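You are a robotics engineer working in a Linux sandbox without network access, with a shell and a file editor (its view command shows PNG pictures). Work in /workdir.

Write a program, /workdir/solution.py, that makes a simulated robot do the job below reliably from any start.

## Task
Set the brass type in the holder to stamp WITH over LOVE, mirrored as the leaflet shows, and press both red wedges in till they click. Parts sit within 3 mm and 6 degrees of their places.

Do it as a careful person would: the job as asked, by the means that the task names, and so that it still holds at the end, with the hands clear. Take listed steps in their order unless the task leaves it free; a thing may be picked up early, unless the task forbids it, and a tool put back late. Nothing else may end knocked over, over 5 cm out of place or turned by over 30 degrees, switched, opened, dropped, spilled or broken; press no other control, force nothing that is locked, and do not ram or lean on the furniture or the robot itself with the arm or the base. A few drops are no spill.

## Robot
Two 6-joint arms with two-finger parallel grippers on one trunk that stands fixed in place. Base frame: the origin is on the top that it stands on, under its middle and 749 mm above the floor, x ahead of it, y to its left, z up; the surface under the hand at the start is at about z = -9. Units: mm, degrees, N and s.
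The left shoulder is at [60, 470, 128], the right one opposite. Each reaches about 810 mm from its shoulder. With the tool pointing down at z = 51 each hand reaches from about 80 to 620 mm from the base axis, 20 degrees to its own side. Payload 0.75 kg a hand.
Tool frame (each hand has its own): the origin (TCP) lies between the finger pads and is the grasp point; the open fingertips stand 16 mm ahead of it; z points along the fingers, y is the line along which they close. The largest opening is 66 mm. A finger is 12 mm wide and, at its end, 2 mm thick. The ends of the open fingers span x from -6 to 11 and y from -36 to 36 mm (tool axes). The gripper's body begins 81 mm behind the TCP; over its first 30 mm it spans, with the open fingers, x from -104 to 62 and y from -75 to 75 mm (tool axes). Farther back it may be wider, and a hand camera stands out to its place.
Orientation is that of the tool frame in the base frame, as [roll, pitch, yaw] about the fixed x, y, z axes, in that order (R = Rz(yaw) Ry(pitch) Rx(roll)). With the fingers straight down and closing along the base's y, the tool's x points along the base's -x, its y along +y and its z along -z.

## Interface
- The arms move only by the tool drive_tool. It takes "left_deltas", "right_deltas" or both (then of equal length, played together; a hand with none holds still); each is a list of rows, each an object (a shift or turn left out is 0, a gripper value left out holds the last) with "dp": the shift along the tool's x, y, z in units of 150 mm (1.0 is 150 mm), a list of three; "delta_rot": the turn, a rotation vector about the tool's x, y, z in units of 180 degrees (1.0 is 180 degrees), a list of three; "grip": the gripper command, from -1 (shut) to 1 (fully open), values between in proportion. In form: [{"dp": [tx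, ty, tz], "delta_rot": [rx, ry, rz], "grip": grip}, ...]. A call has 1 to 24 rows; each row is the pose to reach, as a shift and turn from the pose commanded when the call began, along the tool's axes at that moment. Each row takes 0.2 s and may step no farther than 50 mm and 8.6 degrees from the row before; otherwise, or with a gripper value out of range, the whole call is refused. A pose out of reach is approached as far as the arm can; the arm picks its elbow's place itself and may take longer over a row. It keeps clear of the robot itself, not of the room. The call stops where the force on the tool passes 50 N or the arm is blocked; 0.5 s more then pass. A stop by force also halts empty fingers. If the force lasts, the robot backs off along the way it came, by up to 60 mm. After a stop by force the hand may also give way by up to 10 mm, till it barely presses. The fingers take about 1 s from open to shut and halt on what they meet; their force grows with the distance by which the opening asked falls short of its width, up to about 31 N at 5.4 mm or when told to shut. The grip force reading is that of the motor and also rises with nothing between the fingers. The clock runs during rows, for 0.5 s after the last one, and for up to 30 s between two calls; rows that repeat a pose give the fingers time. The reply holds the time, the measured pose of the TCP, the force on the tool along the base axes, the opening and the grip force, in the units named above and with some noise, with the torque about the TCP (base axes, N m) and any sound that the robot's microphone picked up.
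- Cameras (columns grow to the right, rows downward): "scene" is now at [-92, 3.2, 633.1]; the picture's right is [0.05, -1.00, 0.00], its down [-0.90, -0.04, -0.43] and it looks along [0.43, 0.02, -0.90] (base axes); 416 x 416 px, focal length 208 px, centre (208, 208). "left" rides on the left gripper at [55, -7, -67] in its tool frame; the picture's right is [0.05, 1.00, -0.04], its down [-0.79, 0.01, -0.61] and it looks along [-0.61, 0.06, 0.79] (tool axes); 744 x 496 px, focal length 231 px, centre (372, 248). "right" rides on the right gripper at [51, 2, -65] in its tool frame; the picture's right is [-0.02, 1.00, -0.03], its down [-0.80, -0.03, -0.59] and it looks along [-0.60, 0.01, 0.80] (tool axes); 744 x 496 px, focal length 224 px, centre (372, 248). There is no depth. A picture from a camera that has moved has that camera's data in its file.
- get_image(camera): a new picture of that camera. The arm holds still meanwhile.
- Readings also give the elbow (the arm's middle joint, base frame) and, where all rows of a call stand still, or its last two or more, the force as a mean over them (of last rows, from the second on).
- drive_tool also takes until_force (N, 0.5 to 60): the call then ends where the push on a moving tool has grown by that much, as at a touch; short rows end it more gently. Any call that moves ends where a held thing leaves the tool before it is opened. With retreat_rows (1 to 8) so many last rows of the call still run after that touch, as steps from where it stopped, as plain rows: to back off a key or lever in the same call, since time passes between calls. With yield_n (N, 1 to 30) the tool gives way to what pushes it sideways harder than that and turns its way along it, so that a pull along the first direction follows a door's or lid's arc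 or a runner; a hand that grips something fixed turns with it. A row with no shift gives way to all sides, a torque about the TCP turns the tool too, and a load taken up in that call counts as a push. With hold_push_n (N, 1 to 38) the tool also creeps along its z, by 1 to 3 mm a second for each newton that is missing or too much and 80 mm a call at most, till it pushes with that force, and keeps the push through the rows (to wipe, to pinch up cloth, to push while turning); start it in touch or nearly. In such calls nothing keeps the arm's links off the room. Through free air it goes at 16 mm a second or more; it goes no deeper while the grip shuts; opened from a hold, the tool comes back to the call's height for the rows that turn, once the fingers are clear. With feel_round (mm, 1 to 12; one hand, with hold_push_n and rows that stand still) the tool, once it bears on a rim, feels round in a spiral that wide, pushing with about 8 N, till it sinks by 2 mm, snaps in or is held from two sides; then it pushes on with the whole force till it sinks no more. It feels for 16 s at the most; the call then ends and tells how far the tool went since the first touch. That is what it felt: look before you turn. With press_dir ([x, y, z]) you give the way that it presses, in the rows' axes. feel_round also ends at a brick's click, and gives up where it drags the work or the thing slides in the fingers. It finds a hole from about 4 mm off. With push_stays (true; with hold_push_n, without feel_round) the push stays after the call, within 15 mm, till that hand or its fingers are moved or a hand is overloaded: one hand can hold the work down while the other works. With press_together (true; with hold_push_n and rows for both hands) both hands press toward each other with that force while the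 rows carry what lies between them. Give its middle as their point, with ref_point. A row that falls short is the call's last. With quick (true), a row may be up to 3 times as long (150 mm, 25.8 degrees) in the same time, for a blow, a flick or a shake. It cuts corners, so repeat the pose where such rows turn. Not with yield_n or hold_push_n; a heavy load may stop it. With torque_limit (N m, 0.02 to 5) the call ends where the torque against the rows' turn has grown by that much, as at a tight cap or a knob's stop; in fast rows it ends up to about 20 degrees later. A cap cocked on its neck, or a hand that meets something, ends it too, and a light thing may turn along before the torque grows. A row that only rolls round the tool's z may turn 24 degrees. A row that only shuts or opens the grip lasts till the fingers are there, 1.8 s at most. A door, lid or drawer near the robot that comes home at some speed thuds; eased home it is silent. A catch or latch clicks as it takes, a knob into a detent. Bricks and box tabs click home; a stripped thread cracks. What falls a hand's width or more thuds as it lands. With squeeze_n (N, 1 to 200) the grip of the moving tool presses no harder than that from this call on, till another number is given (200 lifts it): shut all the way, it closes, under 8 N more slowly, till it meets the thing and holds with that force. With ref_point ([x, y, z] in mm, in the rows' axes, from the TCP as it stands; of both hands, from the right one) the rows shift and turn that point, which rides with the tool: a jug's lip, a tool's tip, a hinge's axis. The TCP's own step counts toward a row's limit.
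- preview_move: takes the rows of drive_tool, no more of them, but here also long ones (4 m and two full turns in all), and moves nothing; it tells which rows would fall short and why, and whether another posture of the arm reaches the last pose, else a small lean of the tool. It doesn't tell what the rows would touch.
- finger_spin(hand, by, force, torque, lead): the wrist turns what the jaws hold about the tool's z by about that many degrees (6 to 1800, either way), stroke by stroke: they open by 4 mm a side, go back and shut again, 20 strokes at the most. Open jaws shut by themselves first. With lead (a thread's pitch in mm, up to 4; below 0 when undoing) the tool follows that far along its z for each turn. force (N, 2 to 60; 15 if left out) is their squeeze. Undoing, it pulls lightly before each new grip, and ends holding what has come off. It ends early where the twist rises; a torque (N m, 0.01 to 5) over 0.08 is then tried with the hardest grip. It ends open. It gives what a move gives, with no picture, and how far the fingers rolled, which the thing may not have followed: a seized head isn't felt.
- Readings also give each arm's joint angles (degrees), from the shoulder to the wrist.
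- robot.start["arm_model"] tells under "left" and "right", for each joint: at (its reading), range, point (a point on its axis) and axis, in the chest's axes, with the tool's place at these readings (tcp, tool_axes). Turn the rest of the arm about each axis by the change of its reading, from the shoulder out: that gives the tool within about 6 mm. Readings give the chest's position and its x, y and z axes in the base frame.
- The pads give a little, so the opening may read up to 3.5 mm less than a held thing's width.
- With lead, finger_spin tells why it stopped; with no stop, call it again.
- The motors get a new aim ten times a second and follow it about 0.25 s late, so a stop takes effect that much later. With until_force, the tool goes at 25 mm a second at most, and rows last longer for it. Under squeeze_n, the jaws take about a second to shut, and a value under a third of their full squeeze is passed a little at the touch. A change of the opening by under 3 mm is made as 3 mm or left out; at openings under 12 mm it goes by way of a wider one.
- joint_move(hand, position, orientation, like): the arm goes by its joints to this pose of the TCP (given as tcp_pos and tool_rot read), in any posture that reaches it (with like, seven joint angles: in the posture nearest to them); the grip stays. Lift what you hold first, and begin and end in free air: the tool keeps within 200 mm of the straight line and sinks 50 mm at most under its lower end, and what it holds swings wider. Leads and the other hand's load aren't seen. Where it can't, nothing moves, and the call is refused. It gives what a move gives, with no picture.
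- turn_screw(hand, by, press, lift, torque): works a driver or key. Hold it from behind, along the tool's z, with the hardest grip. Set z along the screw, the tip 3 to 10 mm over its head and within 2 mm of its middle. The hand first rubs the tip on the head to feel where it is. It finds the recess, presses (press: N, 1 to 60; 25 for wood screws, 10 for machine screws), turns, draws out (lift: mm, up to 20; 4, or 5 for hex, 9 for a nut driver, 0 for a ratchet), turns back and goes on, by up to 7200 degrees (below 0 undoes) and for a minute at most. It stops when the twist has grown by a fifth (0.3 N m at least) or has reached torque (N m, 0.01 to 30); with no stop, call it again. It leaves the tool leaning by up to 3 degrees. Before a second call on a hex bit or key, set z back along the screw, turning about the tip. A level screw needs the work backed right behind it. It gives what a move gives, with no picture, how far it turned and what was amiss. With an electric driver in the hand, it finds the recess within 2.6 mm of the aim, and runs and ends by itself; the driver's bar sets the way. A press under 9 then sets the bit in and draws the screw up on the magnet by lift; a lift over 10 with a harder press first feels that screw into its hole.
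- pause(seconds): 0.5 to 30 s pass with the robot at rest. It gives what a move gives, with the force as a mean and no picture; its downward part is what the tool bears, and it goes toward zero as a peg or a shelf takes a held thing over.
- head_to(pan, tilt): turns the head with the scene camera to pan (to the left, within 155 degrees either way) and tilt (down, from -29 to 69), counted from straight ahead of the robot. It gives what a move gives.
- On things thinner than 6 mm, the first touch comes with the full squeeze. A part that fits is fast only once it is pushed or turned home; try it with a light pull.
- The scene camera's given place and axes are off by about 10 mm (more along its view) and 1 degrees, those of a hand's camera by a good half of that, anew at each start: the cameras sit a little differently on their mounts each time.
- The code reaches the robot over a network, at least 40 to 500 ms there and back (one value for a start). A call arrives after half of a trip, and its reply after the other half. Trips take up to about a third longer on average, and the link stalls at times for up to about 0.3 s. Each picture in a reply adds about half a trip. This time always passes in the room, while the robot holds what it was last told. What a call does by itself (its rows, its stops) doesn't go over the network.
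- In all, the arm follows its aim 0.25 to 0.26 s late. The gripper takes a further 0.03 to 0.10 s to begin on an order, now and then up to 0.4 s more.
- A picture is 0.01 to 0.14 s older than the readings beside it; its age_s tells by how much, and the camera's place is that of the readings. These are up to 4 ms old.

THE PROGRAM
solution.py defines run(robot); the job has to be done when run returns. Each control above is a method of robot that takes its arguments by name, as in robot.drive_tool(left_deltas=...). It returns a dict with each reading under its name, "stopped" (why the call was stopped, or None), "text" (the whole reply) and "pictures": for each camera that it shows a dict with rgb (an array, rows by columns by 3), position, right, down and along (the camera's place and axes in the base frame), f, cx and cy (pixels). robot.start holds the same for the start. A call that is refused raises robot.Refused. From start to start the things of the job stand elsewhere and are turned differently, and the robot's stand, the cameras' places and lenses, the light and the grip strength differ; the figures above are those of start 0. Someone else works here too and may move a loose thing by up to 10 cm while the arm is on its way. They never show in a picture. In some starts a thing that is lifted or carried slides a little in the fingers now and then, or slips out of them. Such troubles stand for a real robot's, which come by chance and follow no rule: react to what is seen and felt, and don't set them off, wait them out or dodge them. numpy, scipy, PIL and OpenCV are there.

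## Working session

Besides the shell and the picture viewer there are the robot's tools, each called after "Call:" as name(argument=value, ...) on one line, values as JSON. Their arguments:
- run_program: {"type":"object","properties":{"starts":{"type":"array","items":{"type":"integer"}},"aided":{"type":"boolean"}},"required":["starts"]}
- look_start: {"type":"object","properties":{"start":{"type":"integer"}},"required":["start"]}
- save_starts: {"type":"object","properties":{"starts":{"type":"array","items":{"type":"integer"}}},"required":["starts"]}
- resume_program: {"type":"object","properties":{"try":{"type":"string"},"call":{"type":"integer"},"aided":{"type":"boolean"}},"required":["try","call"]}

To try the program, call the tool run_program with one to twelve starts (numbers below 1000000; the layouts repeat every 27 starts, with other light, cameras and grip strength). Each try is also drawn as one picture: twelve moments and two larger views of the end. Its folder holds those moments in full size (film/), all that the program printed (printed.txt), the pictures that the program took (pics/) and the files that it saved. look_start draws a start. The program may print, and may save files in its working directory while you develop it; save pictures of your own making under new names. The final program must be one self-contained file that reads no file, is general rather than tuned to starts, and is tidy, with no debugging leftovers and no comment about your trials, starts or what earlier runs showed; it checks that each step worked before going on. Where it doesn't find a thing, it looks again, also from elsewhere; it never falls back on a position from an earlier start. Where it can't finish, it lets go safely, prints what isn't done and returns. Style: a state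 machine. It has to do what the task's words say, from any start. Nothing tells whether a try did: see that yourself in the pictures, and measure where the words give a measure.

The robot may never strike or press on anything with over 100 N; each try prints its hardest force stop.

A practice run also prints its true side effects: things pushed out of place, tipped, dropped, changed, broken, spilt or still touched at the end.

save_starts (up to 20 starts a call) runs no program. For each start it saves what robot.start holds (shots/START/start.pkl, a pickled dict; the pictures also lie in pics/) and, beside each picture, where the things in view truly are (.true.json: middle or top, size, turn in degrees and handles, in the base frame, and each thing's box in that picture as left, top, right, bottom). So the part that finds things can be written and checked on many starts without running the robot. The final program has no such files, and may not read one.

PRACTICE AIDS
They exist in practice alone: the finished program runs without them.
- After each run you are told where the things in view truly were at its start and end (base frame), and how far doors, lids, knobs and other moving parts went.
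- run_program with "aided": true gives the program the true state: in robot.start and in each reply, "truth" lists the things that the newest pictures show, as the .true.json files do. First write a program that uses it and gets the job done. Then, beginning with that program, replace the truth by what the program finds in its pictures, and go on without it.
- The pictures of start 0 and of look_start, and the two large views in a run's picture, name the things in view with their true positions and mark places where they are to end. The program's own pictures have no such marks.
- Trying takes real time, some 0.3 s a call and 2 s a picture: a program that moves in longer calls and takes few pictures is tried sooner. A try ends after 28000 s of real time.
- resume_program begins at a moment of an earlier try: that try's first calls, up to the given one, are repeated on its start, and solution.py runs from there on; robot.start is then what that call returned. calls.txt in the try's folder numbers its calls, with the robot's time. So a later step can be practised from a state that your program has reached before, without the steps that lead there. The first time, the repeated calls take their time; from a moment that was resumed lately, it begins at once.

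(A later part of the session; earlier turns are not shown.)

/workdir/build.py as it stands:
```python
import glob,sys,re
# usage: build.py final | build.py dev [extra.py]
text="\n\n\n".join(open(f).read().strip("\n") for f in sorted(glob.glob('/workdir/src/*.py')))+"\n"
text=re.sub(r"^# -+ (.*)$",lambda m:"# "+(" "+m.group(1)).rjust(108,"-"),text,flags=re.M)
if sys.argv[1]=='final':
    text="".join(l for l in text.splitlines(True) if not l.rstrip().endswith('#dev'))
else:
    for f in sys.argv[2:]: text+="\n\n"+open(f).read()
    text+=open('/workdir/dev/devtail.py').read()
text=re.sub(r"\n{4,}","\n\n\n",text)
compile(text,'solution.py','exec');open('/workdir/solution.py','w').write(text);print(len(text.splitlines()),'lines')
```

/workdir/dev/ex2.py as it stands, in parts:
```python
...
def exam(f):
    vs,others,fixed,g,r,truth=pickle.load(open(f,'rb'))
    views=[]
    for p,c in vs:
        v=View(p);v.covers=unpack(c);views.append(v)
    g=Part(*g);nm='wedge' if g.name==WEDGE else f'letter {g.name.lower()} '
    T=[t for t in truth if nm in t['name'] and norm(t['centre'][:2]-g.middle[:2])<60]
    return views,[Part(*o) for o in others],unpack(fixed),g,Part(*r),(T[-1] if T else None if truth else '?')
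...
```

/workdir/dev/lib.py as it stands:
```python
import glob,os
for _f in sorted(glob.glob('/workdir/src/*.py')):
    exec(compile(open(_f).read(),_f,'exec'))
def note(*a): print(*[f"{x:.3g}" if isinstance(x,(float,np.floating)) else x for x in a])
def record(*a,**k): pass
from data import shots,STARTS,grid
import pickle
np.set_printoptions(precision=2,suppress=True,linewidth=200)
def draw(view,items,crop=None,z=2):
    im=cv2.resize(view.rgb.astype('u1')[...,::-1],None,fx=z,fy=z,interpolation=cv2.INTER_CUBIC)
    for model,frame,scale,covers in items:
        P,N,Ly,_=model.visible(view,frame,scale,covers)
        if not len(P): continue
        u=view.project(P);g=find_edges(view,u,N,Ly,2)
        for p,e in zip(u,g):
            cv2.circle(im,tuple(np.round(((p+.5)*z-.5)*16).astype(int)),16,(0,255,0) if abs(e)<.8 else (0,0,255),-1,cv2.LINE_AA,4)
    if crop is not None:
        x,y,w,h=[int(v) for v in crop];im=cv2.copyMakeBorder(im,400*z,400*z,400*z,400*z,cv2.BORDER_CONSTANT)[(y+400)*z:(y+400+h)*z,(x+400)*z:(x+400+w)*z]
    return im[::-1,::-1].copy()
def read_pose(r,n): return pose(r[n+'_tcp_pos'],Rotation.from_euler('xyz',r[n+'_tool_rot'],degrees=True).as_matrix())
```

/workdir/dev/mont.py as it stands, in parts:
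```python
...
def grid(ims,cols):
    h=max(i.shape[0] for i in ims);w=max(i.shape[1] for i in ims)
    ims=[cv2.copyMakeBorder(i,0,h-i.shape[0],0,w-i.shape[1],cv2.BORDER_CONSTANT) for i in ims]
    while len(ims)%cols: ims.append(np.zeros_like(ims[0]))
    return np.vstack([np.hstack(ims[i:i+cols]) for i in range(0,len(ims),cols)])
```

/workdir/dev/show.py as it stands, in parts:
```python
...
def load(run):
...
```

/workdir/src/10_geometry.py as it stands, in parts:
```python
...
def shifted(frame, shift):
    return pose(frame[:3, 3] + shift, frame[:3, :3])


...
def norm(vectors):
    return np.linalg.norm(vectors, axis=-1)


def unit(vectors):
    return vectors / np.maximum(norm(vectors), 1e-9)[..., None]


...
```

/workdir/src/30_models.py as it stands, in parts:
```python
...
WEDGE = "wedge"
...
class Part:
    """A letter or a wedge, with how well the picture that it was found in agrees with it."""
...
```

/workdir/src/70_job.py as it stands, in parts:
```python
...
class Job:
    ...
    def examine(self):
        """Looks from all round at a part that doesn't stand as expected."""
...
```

Call:
run_program(starts=[49,52,53,54,55,56], aided=true)

```text
start 49: the program ran to its end; ended at 1847 s after 853 calls; force stops 0; side effects: none; picture: runs/038_start49/film.png
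truly, at the start (base frame, mm): letter w type middle [336.0, 324.0, 10.0], turned 16.0 degrees; letter i type middle [296.0, -235.0, 10.0], turned 105.0 degrees; letter t type middle [219.0, -236.0, 10.0], turned 39.0 degrees; letter h type middle [167.0, -175.0, 10.0], turned -17.0 degrees; letter l type middle [233.0, 254.0, 10.0], turned -95.0 degrees; letter o type middle [206.0, 355.0, 10.0], turned 76.0 degrees; letter v type middle [193.0, -323.0, 10.0], turned -84.0 degrees; letter e type middle [295.0, -288.0, 10.0], turned -103.0 degrees; locking wedge middle [431.0, -153.0, 1.0], turned 40.0 degrees; locking wedge middle [306.0, 369.0, 9.0], turned -23.0 degrees; letter f type middle [275.0, -154.0, 10.0], turned -79.0 degrees; wooden type tray middle [245.0, -231.0, -2.0], turned -79.0 degrees; letter n type middle [334.0, 254.0, 9.0], turned -80.0 degrees; type setting leaflet middle [584.0, -6.0, 126.0], turned -89.0 degrees; letter a type middle [235.0, 309.0, 10.0], turned -80.0 degrees; wooden type tray middle [279.0, 316.0, -2.0], turned -80.0 degrees
truly, at the end (base frame, mm): letter w type middle [333.0, 4.0, 17.0], turned -89.0 degrees; letter i type middle [332.0, 25.0, 17.0], turned 91.0 degrees; letter t type middle [332.0, 41.0, 17.0], turned -89.0 degrees; letter h type middle [331.0, 63.0, 17.0], turned -89.0 degrees; letter l type middle [285.0, -2.0, 17.0], turned -89.0 degrees; letter o type middle [285.0, 19.0, 17.0], turned 91.0 degrees; letter v type middle [284.0, 42.0, 17.0], turned -89.0 degrees; letter e type middle [283.0, 64.0, 17.0], turned -89.0 degrees; locking wedge middle [331.0, 83.0, 16.0], turned 91.0 degrees; locking wedge middle [283.0, 82.0, 16.0], turned -90.0 degrees; glue bottle middle [356.0, 545.0, 80.0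], turned -84.0 degrees; letter a type middle [238.0, 310.0, 10.0], turned -86.0 degrees; wooden type tray middle [279.0, 317.0, -2.0], turned -81.0 degrees; glue remover bottle middle [527.0, 341.0, 106.0], turned 158.0 degrees; letter n type middle [334.0, 255.0, 10.0], turned -80.0 degrees; wooden type tray middle [245.0, -231.0, -2.0], turned -79.0 degrees
INSERT: the right arm was stopped: test drop
INSERT: the left arm was stopped: test drop
PUT_DOWN: the left arm was stopped: test drop
INSERT: the left arm was stopped: test drop
PICK: the left arm was stopped: test drop
INSERT: the left arm was stopped: test drop
PICK: the left arm was stopped: test drop
INSERT: the left arm was stopped: test drop
PUT_DOWN: the left arm was stopped: stopped in row 6 (left hand): the held thing left the tool; the commanded pose is now the measured one
INSERT: the right arm was stopped: test drop
INSERT: the left arm was stopped: test drop
[853 p290 1847s] cpu 150

start 52: the program ran to its end; ended at 1877 s after 825 calls; force stops 0; side effects: none; picture: runs/038_start52/film.png
truly, at the start (base frame, mm): letter w type middle [351.0, 383.0, 9.0], turned 119.0 degrees; letter i type middle [277.0, -180.0, 9.0], turned -68.0 degrees; letter t type middle [359.0, -260.0, 9.0], turned 66.0 degrees; letter h type middle [152.0, -190.0, 9.0], turned -101.0 degrees; letter l type middle [311.0, 476.0, 9.0], turned 98.0 degrees; letter o type middle [233.0, 465.0, 9.0], turned -75.0 degrees; letter v type middle [286.0, -294.0, 9.0], turned 138.0 degrees; letter e type middle [263.0, 314.0, 9.0], turned 28.0 degrees; locking wedge middle [407.0, -14.0, 0.0], turned -9.0 degrees; locking wedge middle [236.0, -216.0, 8.0], turned 134.0 degrees; letter n type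 middle [349.0, 313.0, 10.0], turned -81.0 degrees; letter f type middle [251.0, -125.0, 9.0], turned -52.0 degrees; letter a type middle [247.0, 378.0, 9.0], turned -81.0 degrees; wooden type tray middle [292.0, 385.0, -3.0], turned -81.0 degrees; wooden type tray middle [265.0, -216.0, -3.0], turned -52.0 degrees; type setting leaflet middle [583.0, 99.0, 119.0], turned -85.0 degrees
truly, at the end (base frame, mm): letter w type middle [340.0, 63.0, 15.0], turned -83.0 degrees; letter i type middle [338.0, 83.0, 15.0], turned -83.0 degrees; letter t type middle [336.0, 98.0, 15.0], turned -83.0 degrees; letter h type middle [333.0, 118.0, 15.0], turned -83.0 degrees; letter l type middle [295.0, 52.0, 15.0], turned -83.0 degrees; letter o type middle [293.0, 72.0, 15.0], turned -83.0 degrees; letter v type middle [290.0, 95.0, 15.0], turned -83.0 degrees; letter e type middle [287.0, 115.0, 15.0], turned -83.0 degrees; locking wedge middle [285.0, 132.0, 15.0], turned 97.0 degrees; locking wedge middle [331.0, 138.0, 15.0], turned 97.0 degrees; letter a type middle [247.0, 378.0, 9.0], turned -81.0 degrees; wooden type tray middle [292.0, 385.0, -3.0], turned -81.0 degrees; letter n type middle [349.0, 313.0, 10.0], turned -81.0 degrees; wooden type tray middle [265.0, -216.0, -3.0], turned -52.0 degrees; letter f type middle [251.0, -125.0, 9.0], turned -52.0 degrees
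INSERT: the left arm was stopped: test drop
PUT_DOWN: the left arm was stopped: test drop
PUT_DOWN: the left arm was stopped: stopped in row 5 (left hand): the held thing left the tool; the commanded pose is now the measured one
INSERT: the left arm was stopped: test drop
INSERT: the left arm was stopped: test drop
INSERT: the right arm was stopped: test drop
INSERT: the right arm was stopped: test drop
INSERT: the left arm was stopped: test drop
INSERT: the left arm was stopped: test drop
INSERT: the left arm was stopped: test drop
INSERT: the left arm was stopped: test drop
INSERT: the right arm was stopped: test drop
INSERT: the left arm was stopped: test drop
PUT_DOWN: the left arm was stopped: test drop
INSERT: the left arm was stopped: test drop
[825 p283 1877s] cpu 122

start 53: the program ran to its end; ended at 808 s after 382 calls; force stops 0; side effects: none; picture: runs/038_start53/film.png
truly, at the start (base frame, mm): letter w type middle [325.0, 341.0, 7.0], turned -50.0 degrees; letter i type middle [327.0, -263.0, 7.0], turned -153.0 degrees; letter t type middle [256.0, 256.0, 7.0], turned 2.0 degrees; letter h type middle [267.0, -326.0, 7.0], turned -166.0 degrees; letter l type middle [266.0, -247.0, 7.0], turned 133.0 degrees; letter o type middle [248.0, 451.0, 7.0], turned 5.0 degrees; letter v type middle [246.0, -196.0, 7.0], turned -63.0 degrees; letter e type middle [346.0, 429.0, 7.0], turned -165.0 degrees; locking wedge middle [178.0, 179.0, -2.0], turned -151.0 degrees; locking wedge middle [345.0, -339.0, 6.0], turned 85.0 degrees; letter f type middle [327.0, -168.0, 7.0], turned -79.0 degrees; wooden type tray middle [300.0, -255.0, -5.0], turned -79.0 degrees; type setting leaflet middle [547.0, 69.0, 132.0], turned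 -85.0 degrees; letter n type middle [332.0, 278.0, 7.0], turned -94.0 degrees; letter a type middle [253.0, 364.0, 8.0], turned -94.0 degrees; wooden type tray middle [295.0, 361.0, -5.0], turned -94.0 degrees
truly, at the end (base frame, mm): letter w type middle [334.0, -8.0, 14.0], turned -89.0 degrees; letter i type middle [334.0, 12.0, 14.0], turned -89.0 degrees; letter t type middle [334.0, 28.0, 14.0], turned -89.0 degrees; letter h type middle [333.0, 49.0, 14.0], turned 91.0 degrees; letter l type middle [288.0, -14.0, 14.0], turned -89.0 degrees; letter o type middle [288.0, 6.0, 14.0], turned -89.0 degrees; letter v type middle [287.0, 29.0, 14.0], turned -89.0 degrees; letter e type middle [287.0, 50.0, 14.0], turned -89.0 degrees; locking wedge middle [287.0, 68.0, 13.0], turned -89.0 degrees; locking wedge middle [333.0, 69.0, 13.0], turned -88.0 degrees; letter a type middle [253.0, 364.0, 8.0], turned -94.0 degrees; glue remover bottle middle [489.0, -421.0, 103.0], turned 143.0 degrees; wooden type tray middle [295.0, 361.0, -5.0], turned -94.0 degrees; letter n type middle [332.0, 278.0, 7.0], turned -94.0 degrees; wooden type tray middle [300.0, -255.0, -5.0], turned -79.0 degrees; letter f type middle [327.0, -168.0, 7.0], turned -79.0 degrees
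PICK: the right arm was stopped: test drop
INSERT: the left arm was stopped: test drop
[382 p130 808s] cpu 38.5

start 54: the program ran to its end; ended at 1113 s after 585 calls; force stops 0; side effects: none; picture: runs/038_start54/film.png
truly, at the start (base frame, mm): letter w type middle [339.0, 341.0, 8.0], turned 14.0 degrees; letter i type middle [338.0, -258.0, 8.0], turned -118.0 degrees; letter t type middle [250.0, 419.0, 8.0], turned 175.0 degrees; letter h type middle [248.0, -228.0, 8.0], turned 98.0 degrees; letter l type middle [269.0, -291.0, 8.0], turned 153.0 degrees; letter o type middle [269.0, -361.0, 8.0], turned -166.0 degrees; letter v type middle [233.0, 279.0, 8.0], turned 35.0 degrees; letter e type middle [373.0, -330.0, 8.0], turned -100.0 degrees; locking wedge middle [443.0, 82.0, -1.0], turned -25.0 degrees; locking wedge middle [341.0, 411.0, 7.0], turned -95.0 degrees; glue remover bottle middle [502.0, 401.0, 104.0], turned 125.0 degrees; letter f type middle [346.0, -198.0, 8.0], turned -80.0 degrees; type setting leaflet middle [584.0, 61.0, 115.0], turned -92.0 degrees; wooden type tray middle [311.0, -278.0, -5.0], turned -80.0 degrees; letter n type middle [315.0, 266.0, 7.0], turned -93.0 degrees; wooden type tray middle [270.0, 342.0, -5.0], turned -93.0 degrees
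truly, at the end (base frame, mm): letter w type middle [348.0, -8.0, 16.0], turned -89.0 degrees; letter i type middle [348.0, 14.0, 16.0], turned -89.0 degrees; letter t type middle [348.0, 30.0, 16.0], turned -89.0 degrees; letter h type middle [347.0, 53.0, 16.0], turned -89.0 degrees; letter l type middle [298.0, -15.0, 16.0], turned -89.0 degrees; letter o type middle [298.0, 7.0, 16.0], turned -89.0 degrees; letter v type middle [298.0, 32.0, 16.0], turned -89.0 degrees; letter e type middle [297.0, 54.0, 16.0], turned -89.0 degrees; locking wedge middle [297.0, 73.0, 15.0], turned -90.0 degrees; locking wedge middle [347.0, 74.0, 16.0], turned 91.0 degrees; glue remover bottle middle [502.0, 401.0, 104.0], turned 125.0 degrees; letter a type middle [222.0, 344.0, 7.0], turned -93.0 degrees; wooden type tray middle [270.0, 341.0, -5.0], turned -93.0 degrees; letter n type middle [315.0, 266.0, 7.0], turned -93.0 degrees; wooden type tray middle [311.0, -278.0, -5.0], turned -80.0 degrees; letter f type middle [346.0, -198.0, 8.0], turned -80.0 degrees
INSERT: the right arm was stopped: test drop
PICK: the left arm was stopped: test drop
INSERT: the right arm was stopped: test drop
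INSERT: the left arm was stopped: test drop
INSERT: the left arm was stopped: test drop
INSERT: the right arm was stopped: test drop
INSERT: the right arm was stopped: test drop
PUT_DOWN: the left arm was stopped: test drop
PICK: the left arm was stopped: test drop
INSERT: the left arm was stopped: test drop
[585 p199 1113s] cpu 71

start 55: the program ran to its end; ended at 981 s after 520 calls; force stops 0; side effects: none; picture: runs/038_start55/film.png
truly, at the start (base frame, mm): letter w type middle [361.0, 318.0, 9.0], turned -39.0 degrees; letter i type middle [384.0, -257.0, 9.0], turned 13.0 degrees; letter t type middle [224.0, -243.0, 9.0], turned 58.0 degrees; letter h type middle [360.0, -389.0, 9.0], turned -25.0 degrees; letter l type middle [284.0, -298.0, 9.0], turned 80.0 degrees; letter o type middle [275.0, 412.0, 9.0], turned -126.0 degrees; letter v type middle [282.0, 229.0, 9.0], turned -11.0 degrees; letter e type middle [410.0, -305.0, 9.0], turned 36.0 degrees; locking wedge middle [430.0, 17.0, 0.0], turned 62.0 degrees; locking wedge middle [324.0, 415.0, 8.0], turned 83.0 degrees; letter n type middle [358.0, 256.0, 9.0], turned -82.0 degrees; letter f type middle [316.0, -203.0, 9.0], turned -53.0 degrees; type setting leaflet middle [589.0, 131.0, 116.0], turned -83.0 degrees; wooden type tray middle [304.0, 330.0, -4.0], turned -82.0 degrees; letter a type middle [262.0, 324.0, 8.0], turned -82.0 degrees; wooden type tray middle [330.0, -294.0, -4.0], turned -53.0 degrees
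truly, at the end (base frame, mm): letter w type middle [363.0, -2.0, 16.0], turned -84.0 degrees; letter i type middle [360.0, 20.0, 16.0], turned 96.0 degrees; letter t type middle [358.0, 37.0, 16.0], turned -84.0 degrees; letter h type middle [356.0, 59.0, 16.0], turned -84.0 degrees; letter l type middle [313.0, -12.0, 16.0], turned -84.0 degrees; letter o type middle [311.0, 9.0, 16.0], turned 96.0 degrees; letter v type middle [308.0, 34.0, 16.0], turned -84.0 degrees; letter e type middle [306.0, 57.0, 16.0], turned -84.0 degrees; locking wedge middle [304.0, 76.0, 15.0], turned -83.0 degrees; locking wedge middle [354.0, 81.0, 15.0], turned 96.0 degrees; letter a type middle [262.0, 324.0, 8.0], turned -82.0 degrees; wooden type tray middle [304.0, 330.0, -4.0], turned -82.0 degrees; glue bottle middle [526.0, 449.0, 78.0], turned -126.0 degrees; wooden type tray middle [330.0, -294.0, -4.0], turned -53.0 degrees; glue remover bottle middle [553.0, -455.0, 104.0], turned -100.0 degrees; letter n type middle [358.0, 256.0, 9.0], turned -82.0 degrees
INSERT: the right arm was stopped: test drop
PICK: the left arm was stopped: test drop
INSERT: the right arm was stopped: test drop
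INSERT: the left arm was stopped: test drop
PUT_DOWN: the left arm was stopped: test drop
INSERT: the left arm was stopped: test drop
INSERT: the left arm was stopped: test drop
[520 p174 980s] cpu 62.2

start 56: the program ran to its end; ended at 839 s after 422 calls; force stops 0; side effects: none; picture: runs/038_start56/film.png
truly, at the start (base frame, mm): letter w type middle [333.0, 373.0, 13.0], turned 46.0 degrees; letter i type middle [388.0, -247.0, 13.0], turned -27.0 degrees; letter t type middle [320.0, 438.0, 13.0], turned 49.0 degrees; letter h type middle [226.0, 399.0, 13.0], turned -2.0 degrees; letter l type middle [272.0, -185.0, 13.0], turned 85.0 degrees; letter o type middle [292.0, 266.0, 13.0], turned -33.0 degrees; letter v type middle [281.0, -338.0, 13.0], turned 89.0 degrees; letter e type middle [296.0, -273.0, 13.0], turned 16.0 degrees; locking wedge middle [154.0, 282.0, 5.0], turned 163.0 degrees; locking wedge middle [372.0, -336.0, 13.0], turned -124.0 degrees; letter f type middle [368.0, -181.0, 14.0], turned -83.0 degrees; letter a type middle [265.0, 331.0, 13.0], turned -71.0 degrees; letter n type middle [379.0, 288.0, 13.0], turned -71.0 degrees; wooden type tray middle [331.0, -264.0, 2.0], turned -83.0 degrees; wooden type tray middle [309.0, 346.0, 2.0], turned -71.0 degrees; type setting leaflet middle [592.0, 73.0, 128.0], turned -82.0 degrees
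truly, at the end (base frame, mm): letter w type middle [362.0, -1.0, 21.0], turned -85.0 degrees; letter i type middle [360.0, 19.0, 21.0], turned 95.0 degrees; letter t type middle [359.0, 35.0, 21.0], turned -85.0 degrees; letter h type middle [356.0, 56.0, 21.0], turned 95.0 degrees; letter l type middle [316.0, -11.0, 21.0], turned -85.0 degrees; letter o type middle [314.0, 9.0, 21.0], turned -84.0 degrees; letter v type middle [311.0, 33.0, 21.0], turned -84.0 degrees; letter e type middle [310.0, 54.0, 21.0], turned -85.0 degrees; locking wedge middle [308.0, 71.0, 20.0], turned -85.0 degrees; locking wedge middle [355.0, 76.0, 20.0], turned -85.0 degrees; glue remover bottle middle [443.0, 544.0, 110.0], turned 161.0 degrees; letter a type middle [265.0, 331.0, 13.0], turned -71.0 degrees; wooden type tray middle [309.0, 346.0, 2.0], turned -71.0 degrees; glue bottle middle [519.0, -327.0, 84.0], turned 179.0 degrees; wooden type tray middle [331.0, -264.0, 2.0], turned -83.0 degrees; letter f type middle [368.0, -181.0, 14.0], turned -83.0 degrees
INSERT: the left arm was stopped: test drop
INSERT: the right arm was stopped: test drop
INSERT: the left arm was stopped: test drop
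PICK: the wedge is no longer where it was
INSERT: the left arm was stopped: test drop
PICK: the wedge is no longer where it was
[422 p145 838s] cpu 44.6
```

```bash
cd /workdir && ls v pics | head -60; cd dev; python3 - <<'EOF'
from show import *
# pick the pictures in which the leaflet fills most of the view
best=[]
for run in ('038_start52','038_start49','037_start50'):
    L,view=load(run)
    for m in L:
        if m['kind']=='call' and m['reply'].get('pictures'):
            p=list(m['reply']['pictures'].values())[0]
            for t in m['reply']['truth']:
                if 'leaflet' in t['name']:
                    d=np.array(t['centre'])-p['position'];best.append((unit(d)@p['along']-norm(d)/1500,run,m['pic']))
best.sort(reverse=True);print(best[:6])
ims=[cv2.resize(load(r)[1](p).rgb.astype('u1')[::-1,::-1,::-1],None,fx=1,fy=1) for _,r,p in best[:4]]
cv2.imwrite('/tmp/m.png',grid(ims,2))
EOF
```

```text
pics:

v:
a.png
b.png
c.png
scenes0.png
scenes1.png
scenes2.png
[(np.float64(0.6424274202888859), '037_start50', 143), (np.float64(0.6403557900541428), '038_start52', 271), (np.float64(0.6298142384621497), '037_start50', 99), (np.float64(0.6267083017119618), '037_start50', 96), (np.float64(0.6246662270610953), '037_start50', 172), (np.float64(0.6236775167894097), '037_start50', 97)]
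```

View /tmp/m.png

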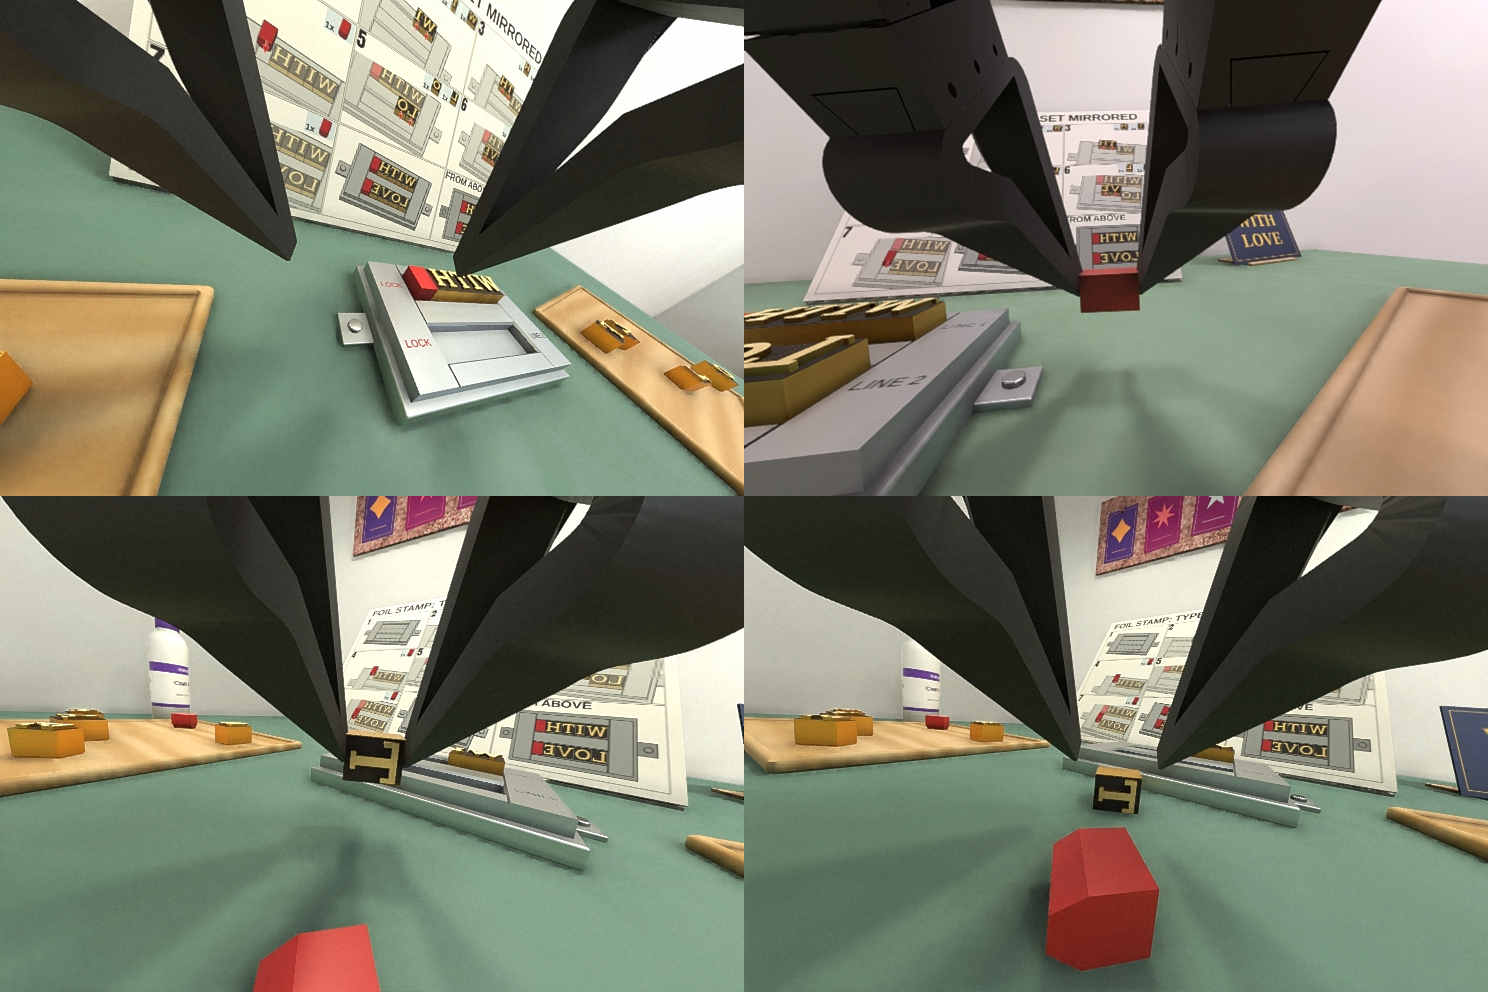

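```bash
cd /workdir && cp -r src /tmp/src_038 && python3 build.py final && awk 'length>120' solution.py; python3 dev/unused.py; grep -n "note(\|record(\|#dev\|truth\|open(\|pickle\|start [0-9]" solution.py; python3 -m pyflakes solution.py 2>/dev/null | head; sed -n '/^def clear_of/,/^# ---/p' solution.py; md5sum solution.py
```

```text
2166 lines
unused def run
def clear_of(others, part, shifts):
    """For each of these shifts, whether the part's core lies outside the other parts."""
    core = (part.middle + np.r_[part.solid().corners, [part.middle]]) / 2 + shifts[:, None]
    return np.all([other.solid().gap_to(core).min(1) > 0 for other in others], 0)


def examine(views, others, fixed, guess):
    """The part that lies somehow near a guessed place, among other parts and fixed solids."""
    solids = [other.solid(0.7) for other in others] + fixed
    covers = [[solid.at(inverse(view.pose)) for solid in solids] for view in views]
    spot, shifts = tinted_middle(views, guess.name, guess.middle, solids), box(*[np.arange(-12, 13, 2)] * 3)
    placed = []
    for frame in edge_frames(views, guess.name, spot, 5):
        for order in itertools.permutations(range(3)):
            part = turned(guess, spot, frame[:, order] * np.linalg.det(frame[:, order]))
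            scores = sum(edge_scores(view, block_model(part.name), inverse(view.pose) @ part.frame, part.scale,
                                     shifts @ view.pose[:3, :3], hiding, 2.0) for view, hiding in zip(views, covers))
            scores = np.where(clear_of(others, part, shifts), scores, -np.inf)
            placed.append((scores.max(), spot + shifts[scores.argmax()], part.frame[:3, :3]))
    fits = [fit_in_views(views, covers, turned(guess, middle, rotation * flip))
            for _, middle, rotation in sorted(placed, key=lambda each: -each[0])[:10]
            for flip in ((1, 1, 1), (1, -1, -1), (-1, 1, -1), (-1, -1, 1))[:2 if guess.name in REVERSIBLE else 4]]
    fits = [fit for fit in fits if fit.score > 0.55 and clear_of(others, fit, np.zeros((1, 3)))]
    return max(fits, key=lambda fit: fit.score, default=None)


# ------------------------------------------------------------------------- the table, seen by the head camera
35bda0d37362f7e68eefb895f9036d4b  solution.py
```

```bash
cd /workdir && cat src/50_arm.py | grep -v "#dev"; grep -n "#" solution.py | grep -v "^[0-9]*:# ---"
```

```text
# --------------------------------------------------------------------------------- driving an arm

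ROW_TIME, ROWS_A_CALL, WIDE_OPEN = 0.2, 24, 66.0
DOWN = np.diag([-1.0, 1.0, -1.0])

# How far each joint rests from its order: always, per N m of load, by friction, and by friction per N m.
TRAIL = np.ravel([(0, 0.06, 0.08, 0, 0, 0.02), (0, 0.155, 0.105, 0.25, 0.1, 0),
                  (0.13, 0.36, 0.4, 0.1, 0.19, 0.11), (0, 0.05, 0, 0, 0, 0)]) * DEG
TRAIL_DOUBT = np.ravel([(0.03, 0.08, 0.1, 0.05, 0.05, 0.05), (0, 0.03, 0.03, 0.2, 0.2, 0),
                        (0.05, 0.15, 0.15, 0.06, 0.1, 0.06), (0, 0.02, 0.02, 0, 0, 0)]) * DEG
JOINT_GIVE = np.array([0.15, 0.15, 0.13, 0.3, 0.3, 0.3]) * DEG


class Setback(Exception):
    """A step did not work, and has to be begun again from what the cameras now show."""


def pointing_down(position, yaw=0.0, lean=0.0):
    """A hand's pose. With a lean above 0 its camera looks down more steeply."""
    return pose(position, rot_z(yaw) @ DOWN @ rot_y(lean))


def timed(path, speed):
    """The pose for each row of a move along a path that starts and ends gently."""
    steps = np.array([difference(after, before) for before, after in zip(path, path[1:])])
    lengths = np.hypot(norm(steps[:, :3]) / (speed * ROW_TIME), norm(steps[:, 3:]) / (6.5 * DEG))
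    rows = np.r_[0, np.cumsum(lengths + 1e-6)]
    count = int(rows[-1] + 4)
    pace = np.minimum(np.minimum(np.arange(count) + 0.7, np.arange(count)[::-1] * 0.8 + 0.4), 2.5)
    places = np.interp(np.cumsum(pace) / pace.sum() * rows[-1], rows, np.arange(len(path)))
    legs = np.minimum(places.astype(int), len(steps) - 1)
    return np.array([nudged(path[leg], (place - leg) * steps[leg]) for leg, place in zip(legs, places)])


class Arm:
    """One arm. Its hand's frame lies between the fingertips, with the tool's axes.

    errors holds what the readings miss: six joint offsets, the shift and tilt of the shoulder,
    and a nudge of the hand. trail tells how the joints sag and stick; it is learnt on the way
    and allowed for in every order.
    """

    def __init__(self, robot, side):
        self.robot, self.side = robot, side
        self.errors = np.zeros(17)
        self.trail, self.trail_doubt = TRAIL, np.diag(TRAIL_DOUBT ** 2)
        self.mount = None
        self.read_mounts = []
        self.grip = WIDE_OPEN
        self.clicked = False
        self.other = self.last_path = None
        self.read(robot.start)
        self.order, self.in_step = self.joints, False

    def read(self, reply):
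        rotation = Rotation.from_euler("xyz", reply[f"{self.side}_tool_rot"], degrees=True).as_matrix()
        self.tool = pose(reply[f"{self.side}_tcp_pos"], rotation)
        self.joints = joints_for(self.side, self.tool)
        self.opening = reply[f"{self.side}_opening"]
        text = reply.get("text", "")
        self.clicked |= bool(re.search(r"heard:.*(snap|click)", text))
        self.stopped = reply.get("stopped") or ("out of reach" if "out of reach" in text else None)
        self.reply = reply

    @property
    def stand(self):
        shoulder = SHOULDERS[self.side]
        return pose(shoulder + self.errors[6:9], spin((*self.errors[9:11], 0))) @ pose(-shoulder)

    @property
    def fingertips(self):
        return nudged(FINGERTIPS, self.errors[11:])

    @property
    def hand(self):
        return self.stand @ linkage(self.side, self.joints + self.errors[:6])[0] @ self.fingertips

    def joints_at(self, hands):
        return joints_for(self.side, inverse(self.stand) @ hands @ inverse(self.fingertips)) - self.errors[:6]

    def joints_of(self, given):
        """The joints' readings, which a camera's given pose tells more finely than a reply."""
        first = self.read_mounts[0]
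        mean_mount = nudged(first, np.mean([difference(each, first) for each in self.read_mounts], 0))
        return joints_for(self.side, given @ mean_mount)

    def look(self):
        view = View(self.robot.get_image(camera=self.side)["pictures"][self.side])
        if len(self.read_mounts) < 12:
            self.read_mounts.append(inverse(view.given) @ self.tool)
        self.joints = self.joints_of(view.given)
        if self.mount is None:
            self.find_fingers(view)
        view.pose = self.hand @ self.mount
        view.covers = finger_solids(inverse(self.mount), self.opening + 2, 0.7)
        return view

    def find_fingers(self, view):
        """Measures where the camera truly sits from where it sees the fingers."""
        model, given = finger_model(self.opening), self.read_mounts[-1] @ FINGERTIPS
        shifts = box(*[np.arange(-15, 15.1, 1.5)] * 2, np.arange(-21, 21.1, 3))
        fit = max((fit_model(view, model, start, 1, np.diag(spread(6, 0.4) ** 2), prior=given)
                   for start in rough_poses(view, model, [given], 1, shifts, 4)), key=lambda each: each.support)
        if fit.support < 0.6:
            raise Setback(f"the {self.side} camera doesn't show its fingers clearly")
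        self.mount = inverse(fit.frame)

    def trail_terms(self, joints, ways):
        loads = joint_loads(self.side, joints)
        return np.hstack([np.diag(term) for term in (np.ones(6), loads, -ways, -ways * np.abs(loads))])

    def learn_trail(self, ways):
        slopes = jacobian(self.side, self.joints)
        terms = slopes @ self.trail_terms(self.joints, ways)
        noise = np.diag(spread(0.45, 0.15) ** 2) + slopes * (np.where(ways, 0.03, 3) * DEG) ** 2 @ slopes.T
        surprise = slopes @ (self.joints - self.order) - terms @ self.trail
        weight = np.linalg.inv(terms @ self.trail_doubt @ terms.T + noise)
        self.in_step &= surprise @ weight @ surprise < 40
        if self.in_step:
            gain = self.trail_doubt @ terms.T @ weight
            self.trail = self.trail + gain @ surprise
            self.trail_doubt = self.trail_doubt - gain @ terms @ self.trail_doubt

    def orders_for(self, targets):
        """Joint orders that lead through these joint angles in spite of friction, and the way
        in which each joint moves last."""
        ways = np.zeros_like(targets)
        reached = self.joints
        for way, target in zip(ways, targets):
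            way[:] = np.sign(target - reached) * (np.abs(target - reached) > 0.025 * DEG)
            reached = np.where(way, target, reached)
        for row in range(len(ways) - 2, -1, -1):
            ways[row] = np.where(ways[row], ways[row], ways[row + 1])
        for row in range(1, len(ways)):
            ways[row] = np.where(ways[row], ways[row], ways[row - 1])
        return [np.where(way, target - self.trail_terms(target, way) @ self.trail, self.order)
                for target, way in zip([self.joints, *targets], [ways[0], *ways])], ways[-1]

    def send(self, orders, **options):
        """Plays joint orders, a row each, and tells whether they all ran."""
        tools = [linkage(self.side, self.order)[0]]
        for order in orders:
            last = tools[-1]
            step = difference(linkage(self.side, order)[0], last)
            count = 1 + int(max(norm(step[:3]) / 49, norm(step[3:]) / (8.4 * DEG)))
            tools += [nudged(last, step * (part + 1) / count) for part in range(count)]
        for chunk in np.array_split(np.arange(1, len(tools)), -((1 - len(tools)) // ROWS_A_CALL)):
            steps = inverse(tools[chunk[0] - 1]) @ np.array(tools)[chunk]
            rows = [{"dp": (step[:3, 3] / 150).tolist(), "delta_rot": (spin_of(step[:3, :3]) / np.pi).tolist(),
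                     "grip": 2 * self.grip / WIDE_OPEN - 1} for step in steps]
            self.read(self.robot.drive_tool(**{f"{self.side}_deltas": rows}, **options))
            if self.stopped:
                for arm in (self, self.other):
                    arm.read(self.reply)
                    arm.order, arm.in_step = arm.joints, False
                return False
        self.order = orders[-1]
        return True

    def follow(self, path, speed=150.0, grip=None, touching=False):
        """Leads the hand along a path. Moves that touch nothing teach the joints' trail."""
        self.grip = self.grip if grip is None else float(grip)
        self.last_path = timed([self.hand, *path], speed)
        targets = self.joints_at(self.last_path)
        orders, ways = self.orders_for(targets)
        if not self.send(orders + orders[-1:]):
            raise Setback(f"the {self.side} arm was stopped: {self.stopped}")
        if not touching:
            self.learn_trail(ways)

    def go(self, goal, speed=60.0, grip=None, touching=False):
        self.follow([goal], speed, grip, touching)

    def back_off(self):
        """Goes a little way back along the path on which the arm was stopped."""
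        reached = np.argmin([norm(difference(each, self.hand) / spread(3, 1)) for each in self.last_path])
        self.follow(self.last_path[reached::-1][:5], 60, touching=True)

        self.grip = float(opening)
        self.send([self.order] * 4)

    def press_down(self):
        """Presses ever harder on what the fingertips touch, till it clicks; then eases off."""
        touch, spot = self.order, self.hand[:3, 3]
        per_newton = -JOINT_GIVE * jacobian(self.side, self.joints)[2] / 1000
        for force in range(5, 85, 5):
            order = touch + force * per_newton
            if not self.send([(self.order + order) / 2] + [order] * 3):
                return
            drift = self.hand[:3, 3] - spot
            if self.clicked or norm(self.reply[f"{self.side}_force"]) > 43 or norm(drift[:2]) > 4.5 or drift[2] < -12:
                break
        self.send(list(np.linspace(self.order, touch, 6)[1:]))

    def fall_in_step(self):
        """After a stop it is only roughly known what pose the arm holds as its order; this gives it one."""
        if not self.in_step:
            self.order = self.joints - self.trail_terms(self.joints, np.zeros(6)) @ self.trail
            tool = linkage(self.side, self.order)[0]
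            orientation = Rotation.from_matrix(tool[:3, :3]).as_euler("xyz", degrees=True).tolist()
            with suppress(self.robot.Refused):
                self.read(self.robot.joint_move(hand=self.side, position=tool[:3, 3].tolist(), orientation=orientation,
                                                like=self.reply[f"{self.side}_joint angles"]))
                self.in_step = not self.stopped
468:# The outlines of the mirrored letters, the spare ones included.
970:# How far each joint rests from its order: always, per N m of load, by friction, and by friction per N m.
1282:# By its readings, the robot keeps this point ahead of its wrist so far from a drum round the foot of its arm.
1399:# The corners of the hand's way to and from a grasp: so far up, and so far back along the fingers.
1614:# The sides from which a place is looked at where a part was lost.
1618:# Heights over the channel's floor. A part is set right down before it is let go, so that it can't bounce.
1693:    # What is where.
1796:    # Moves that several states share.
1874:    # The states.
```

```bash
cd /workdir/dev && python3 - <<'EOF'
from ex2 import *
views,others,fixed,g,old,t=exam('/tmp/exams/036_start44_55.pkl')
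for name in ('I',WEDGE):
    for d in ((-60,30,0),(-150,0,0)):
        print(name,d,lib.examine(views,[],fixed,Part(name,shifted(g.frame,d),g.scale,0)))
EOF
```

```text
I (-60, 30, 0) None
I (-150, 0, 0) None
wedge (-60, 30, 0) None
wedge (-150, 0, 0) None
```

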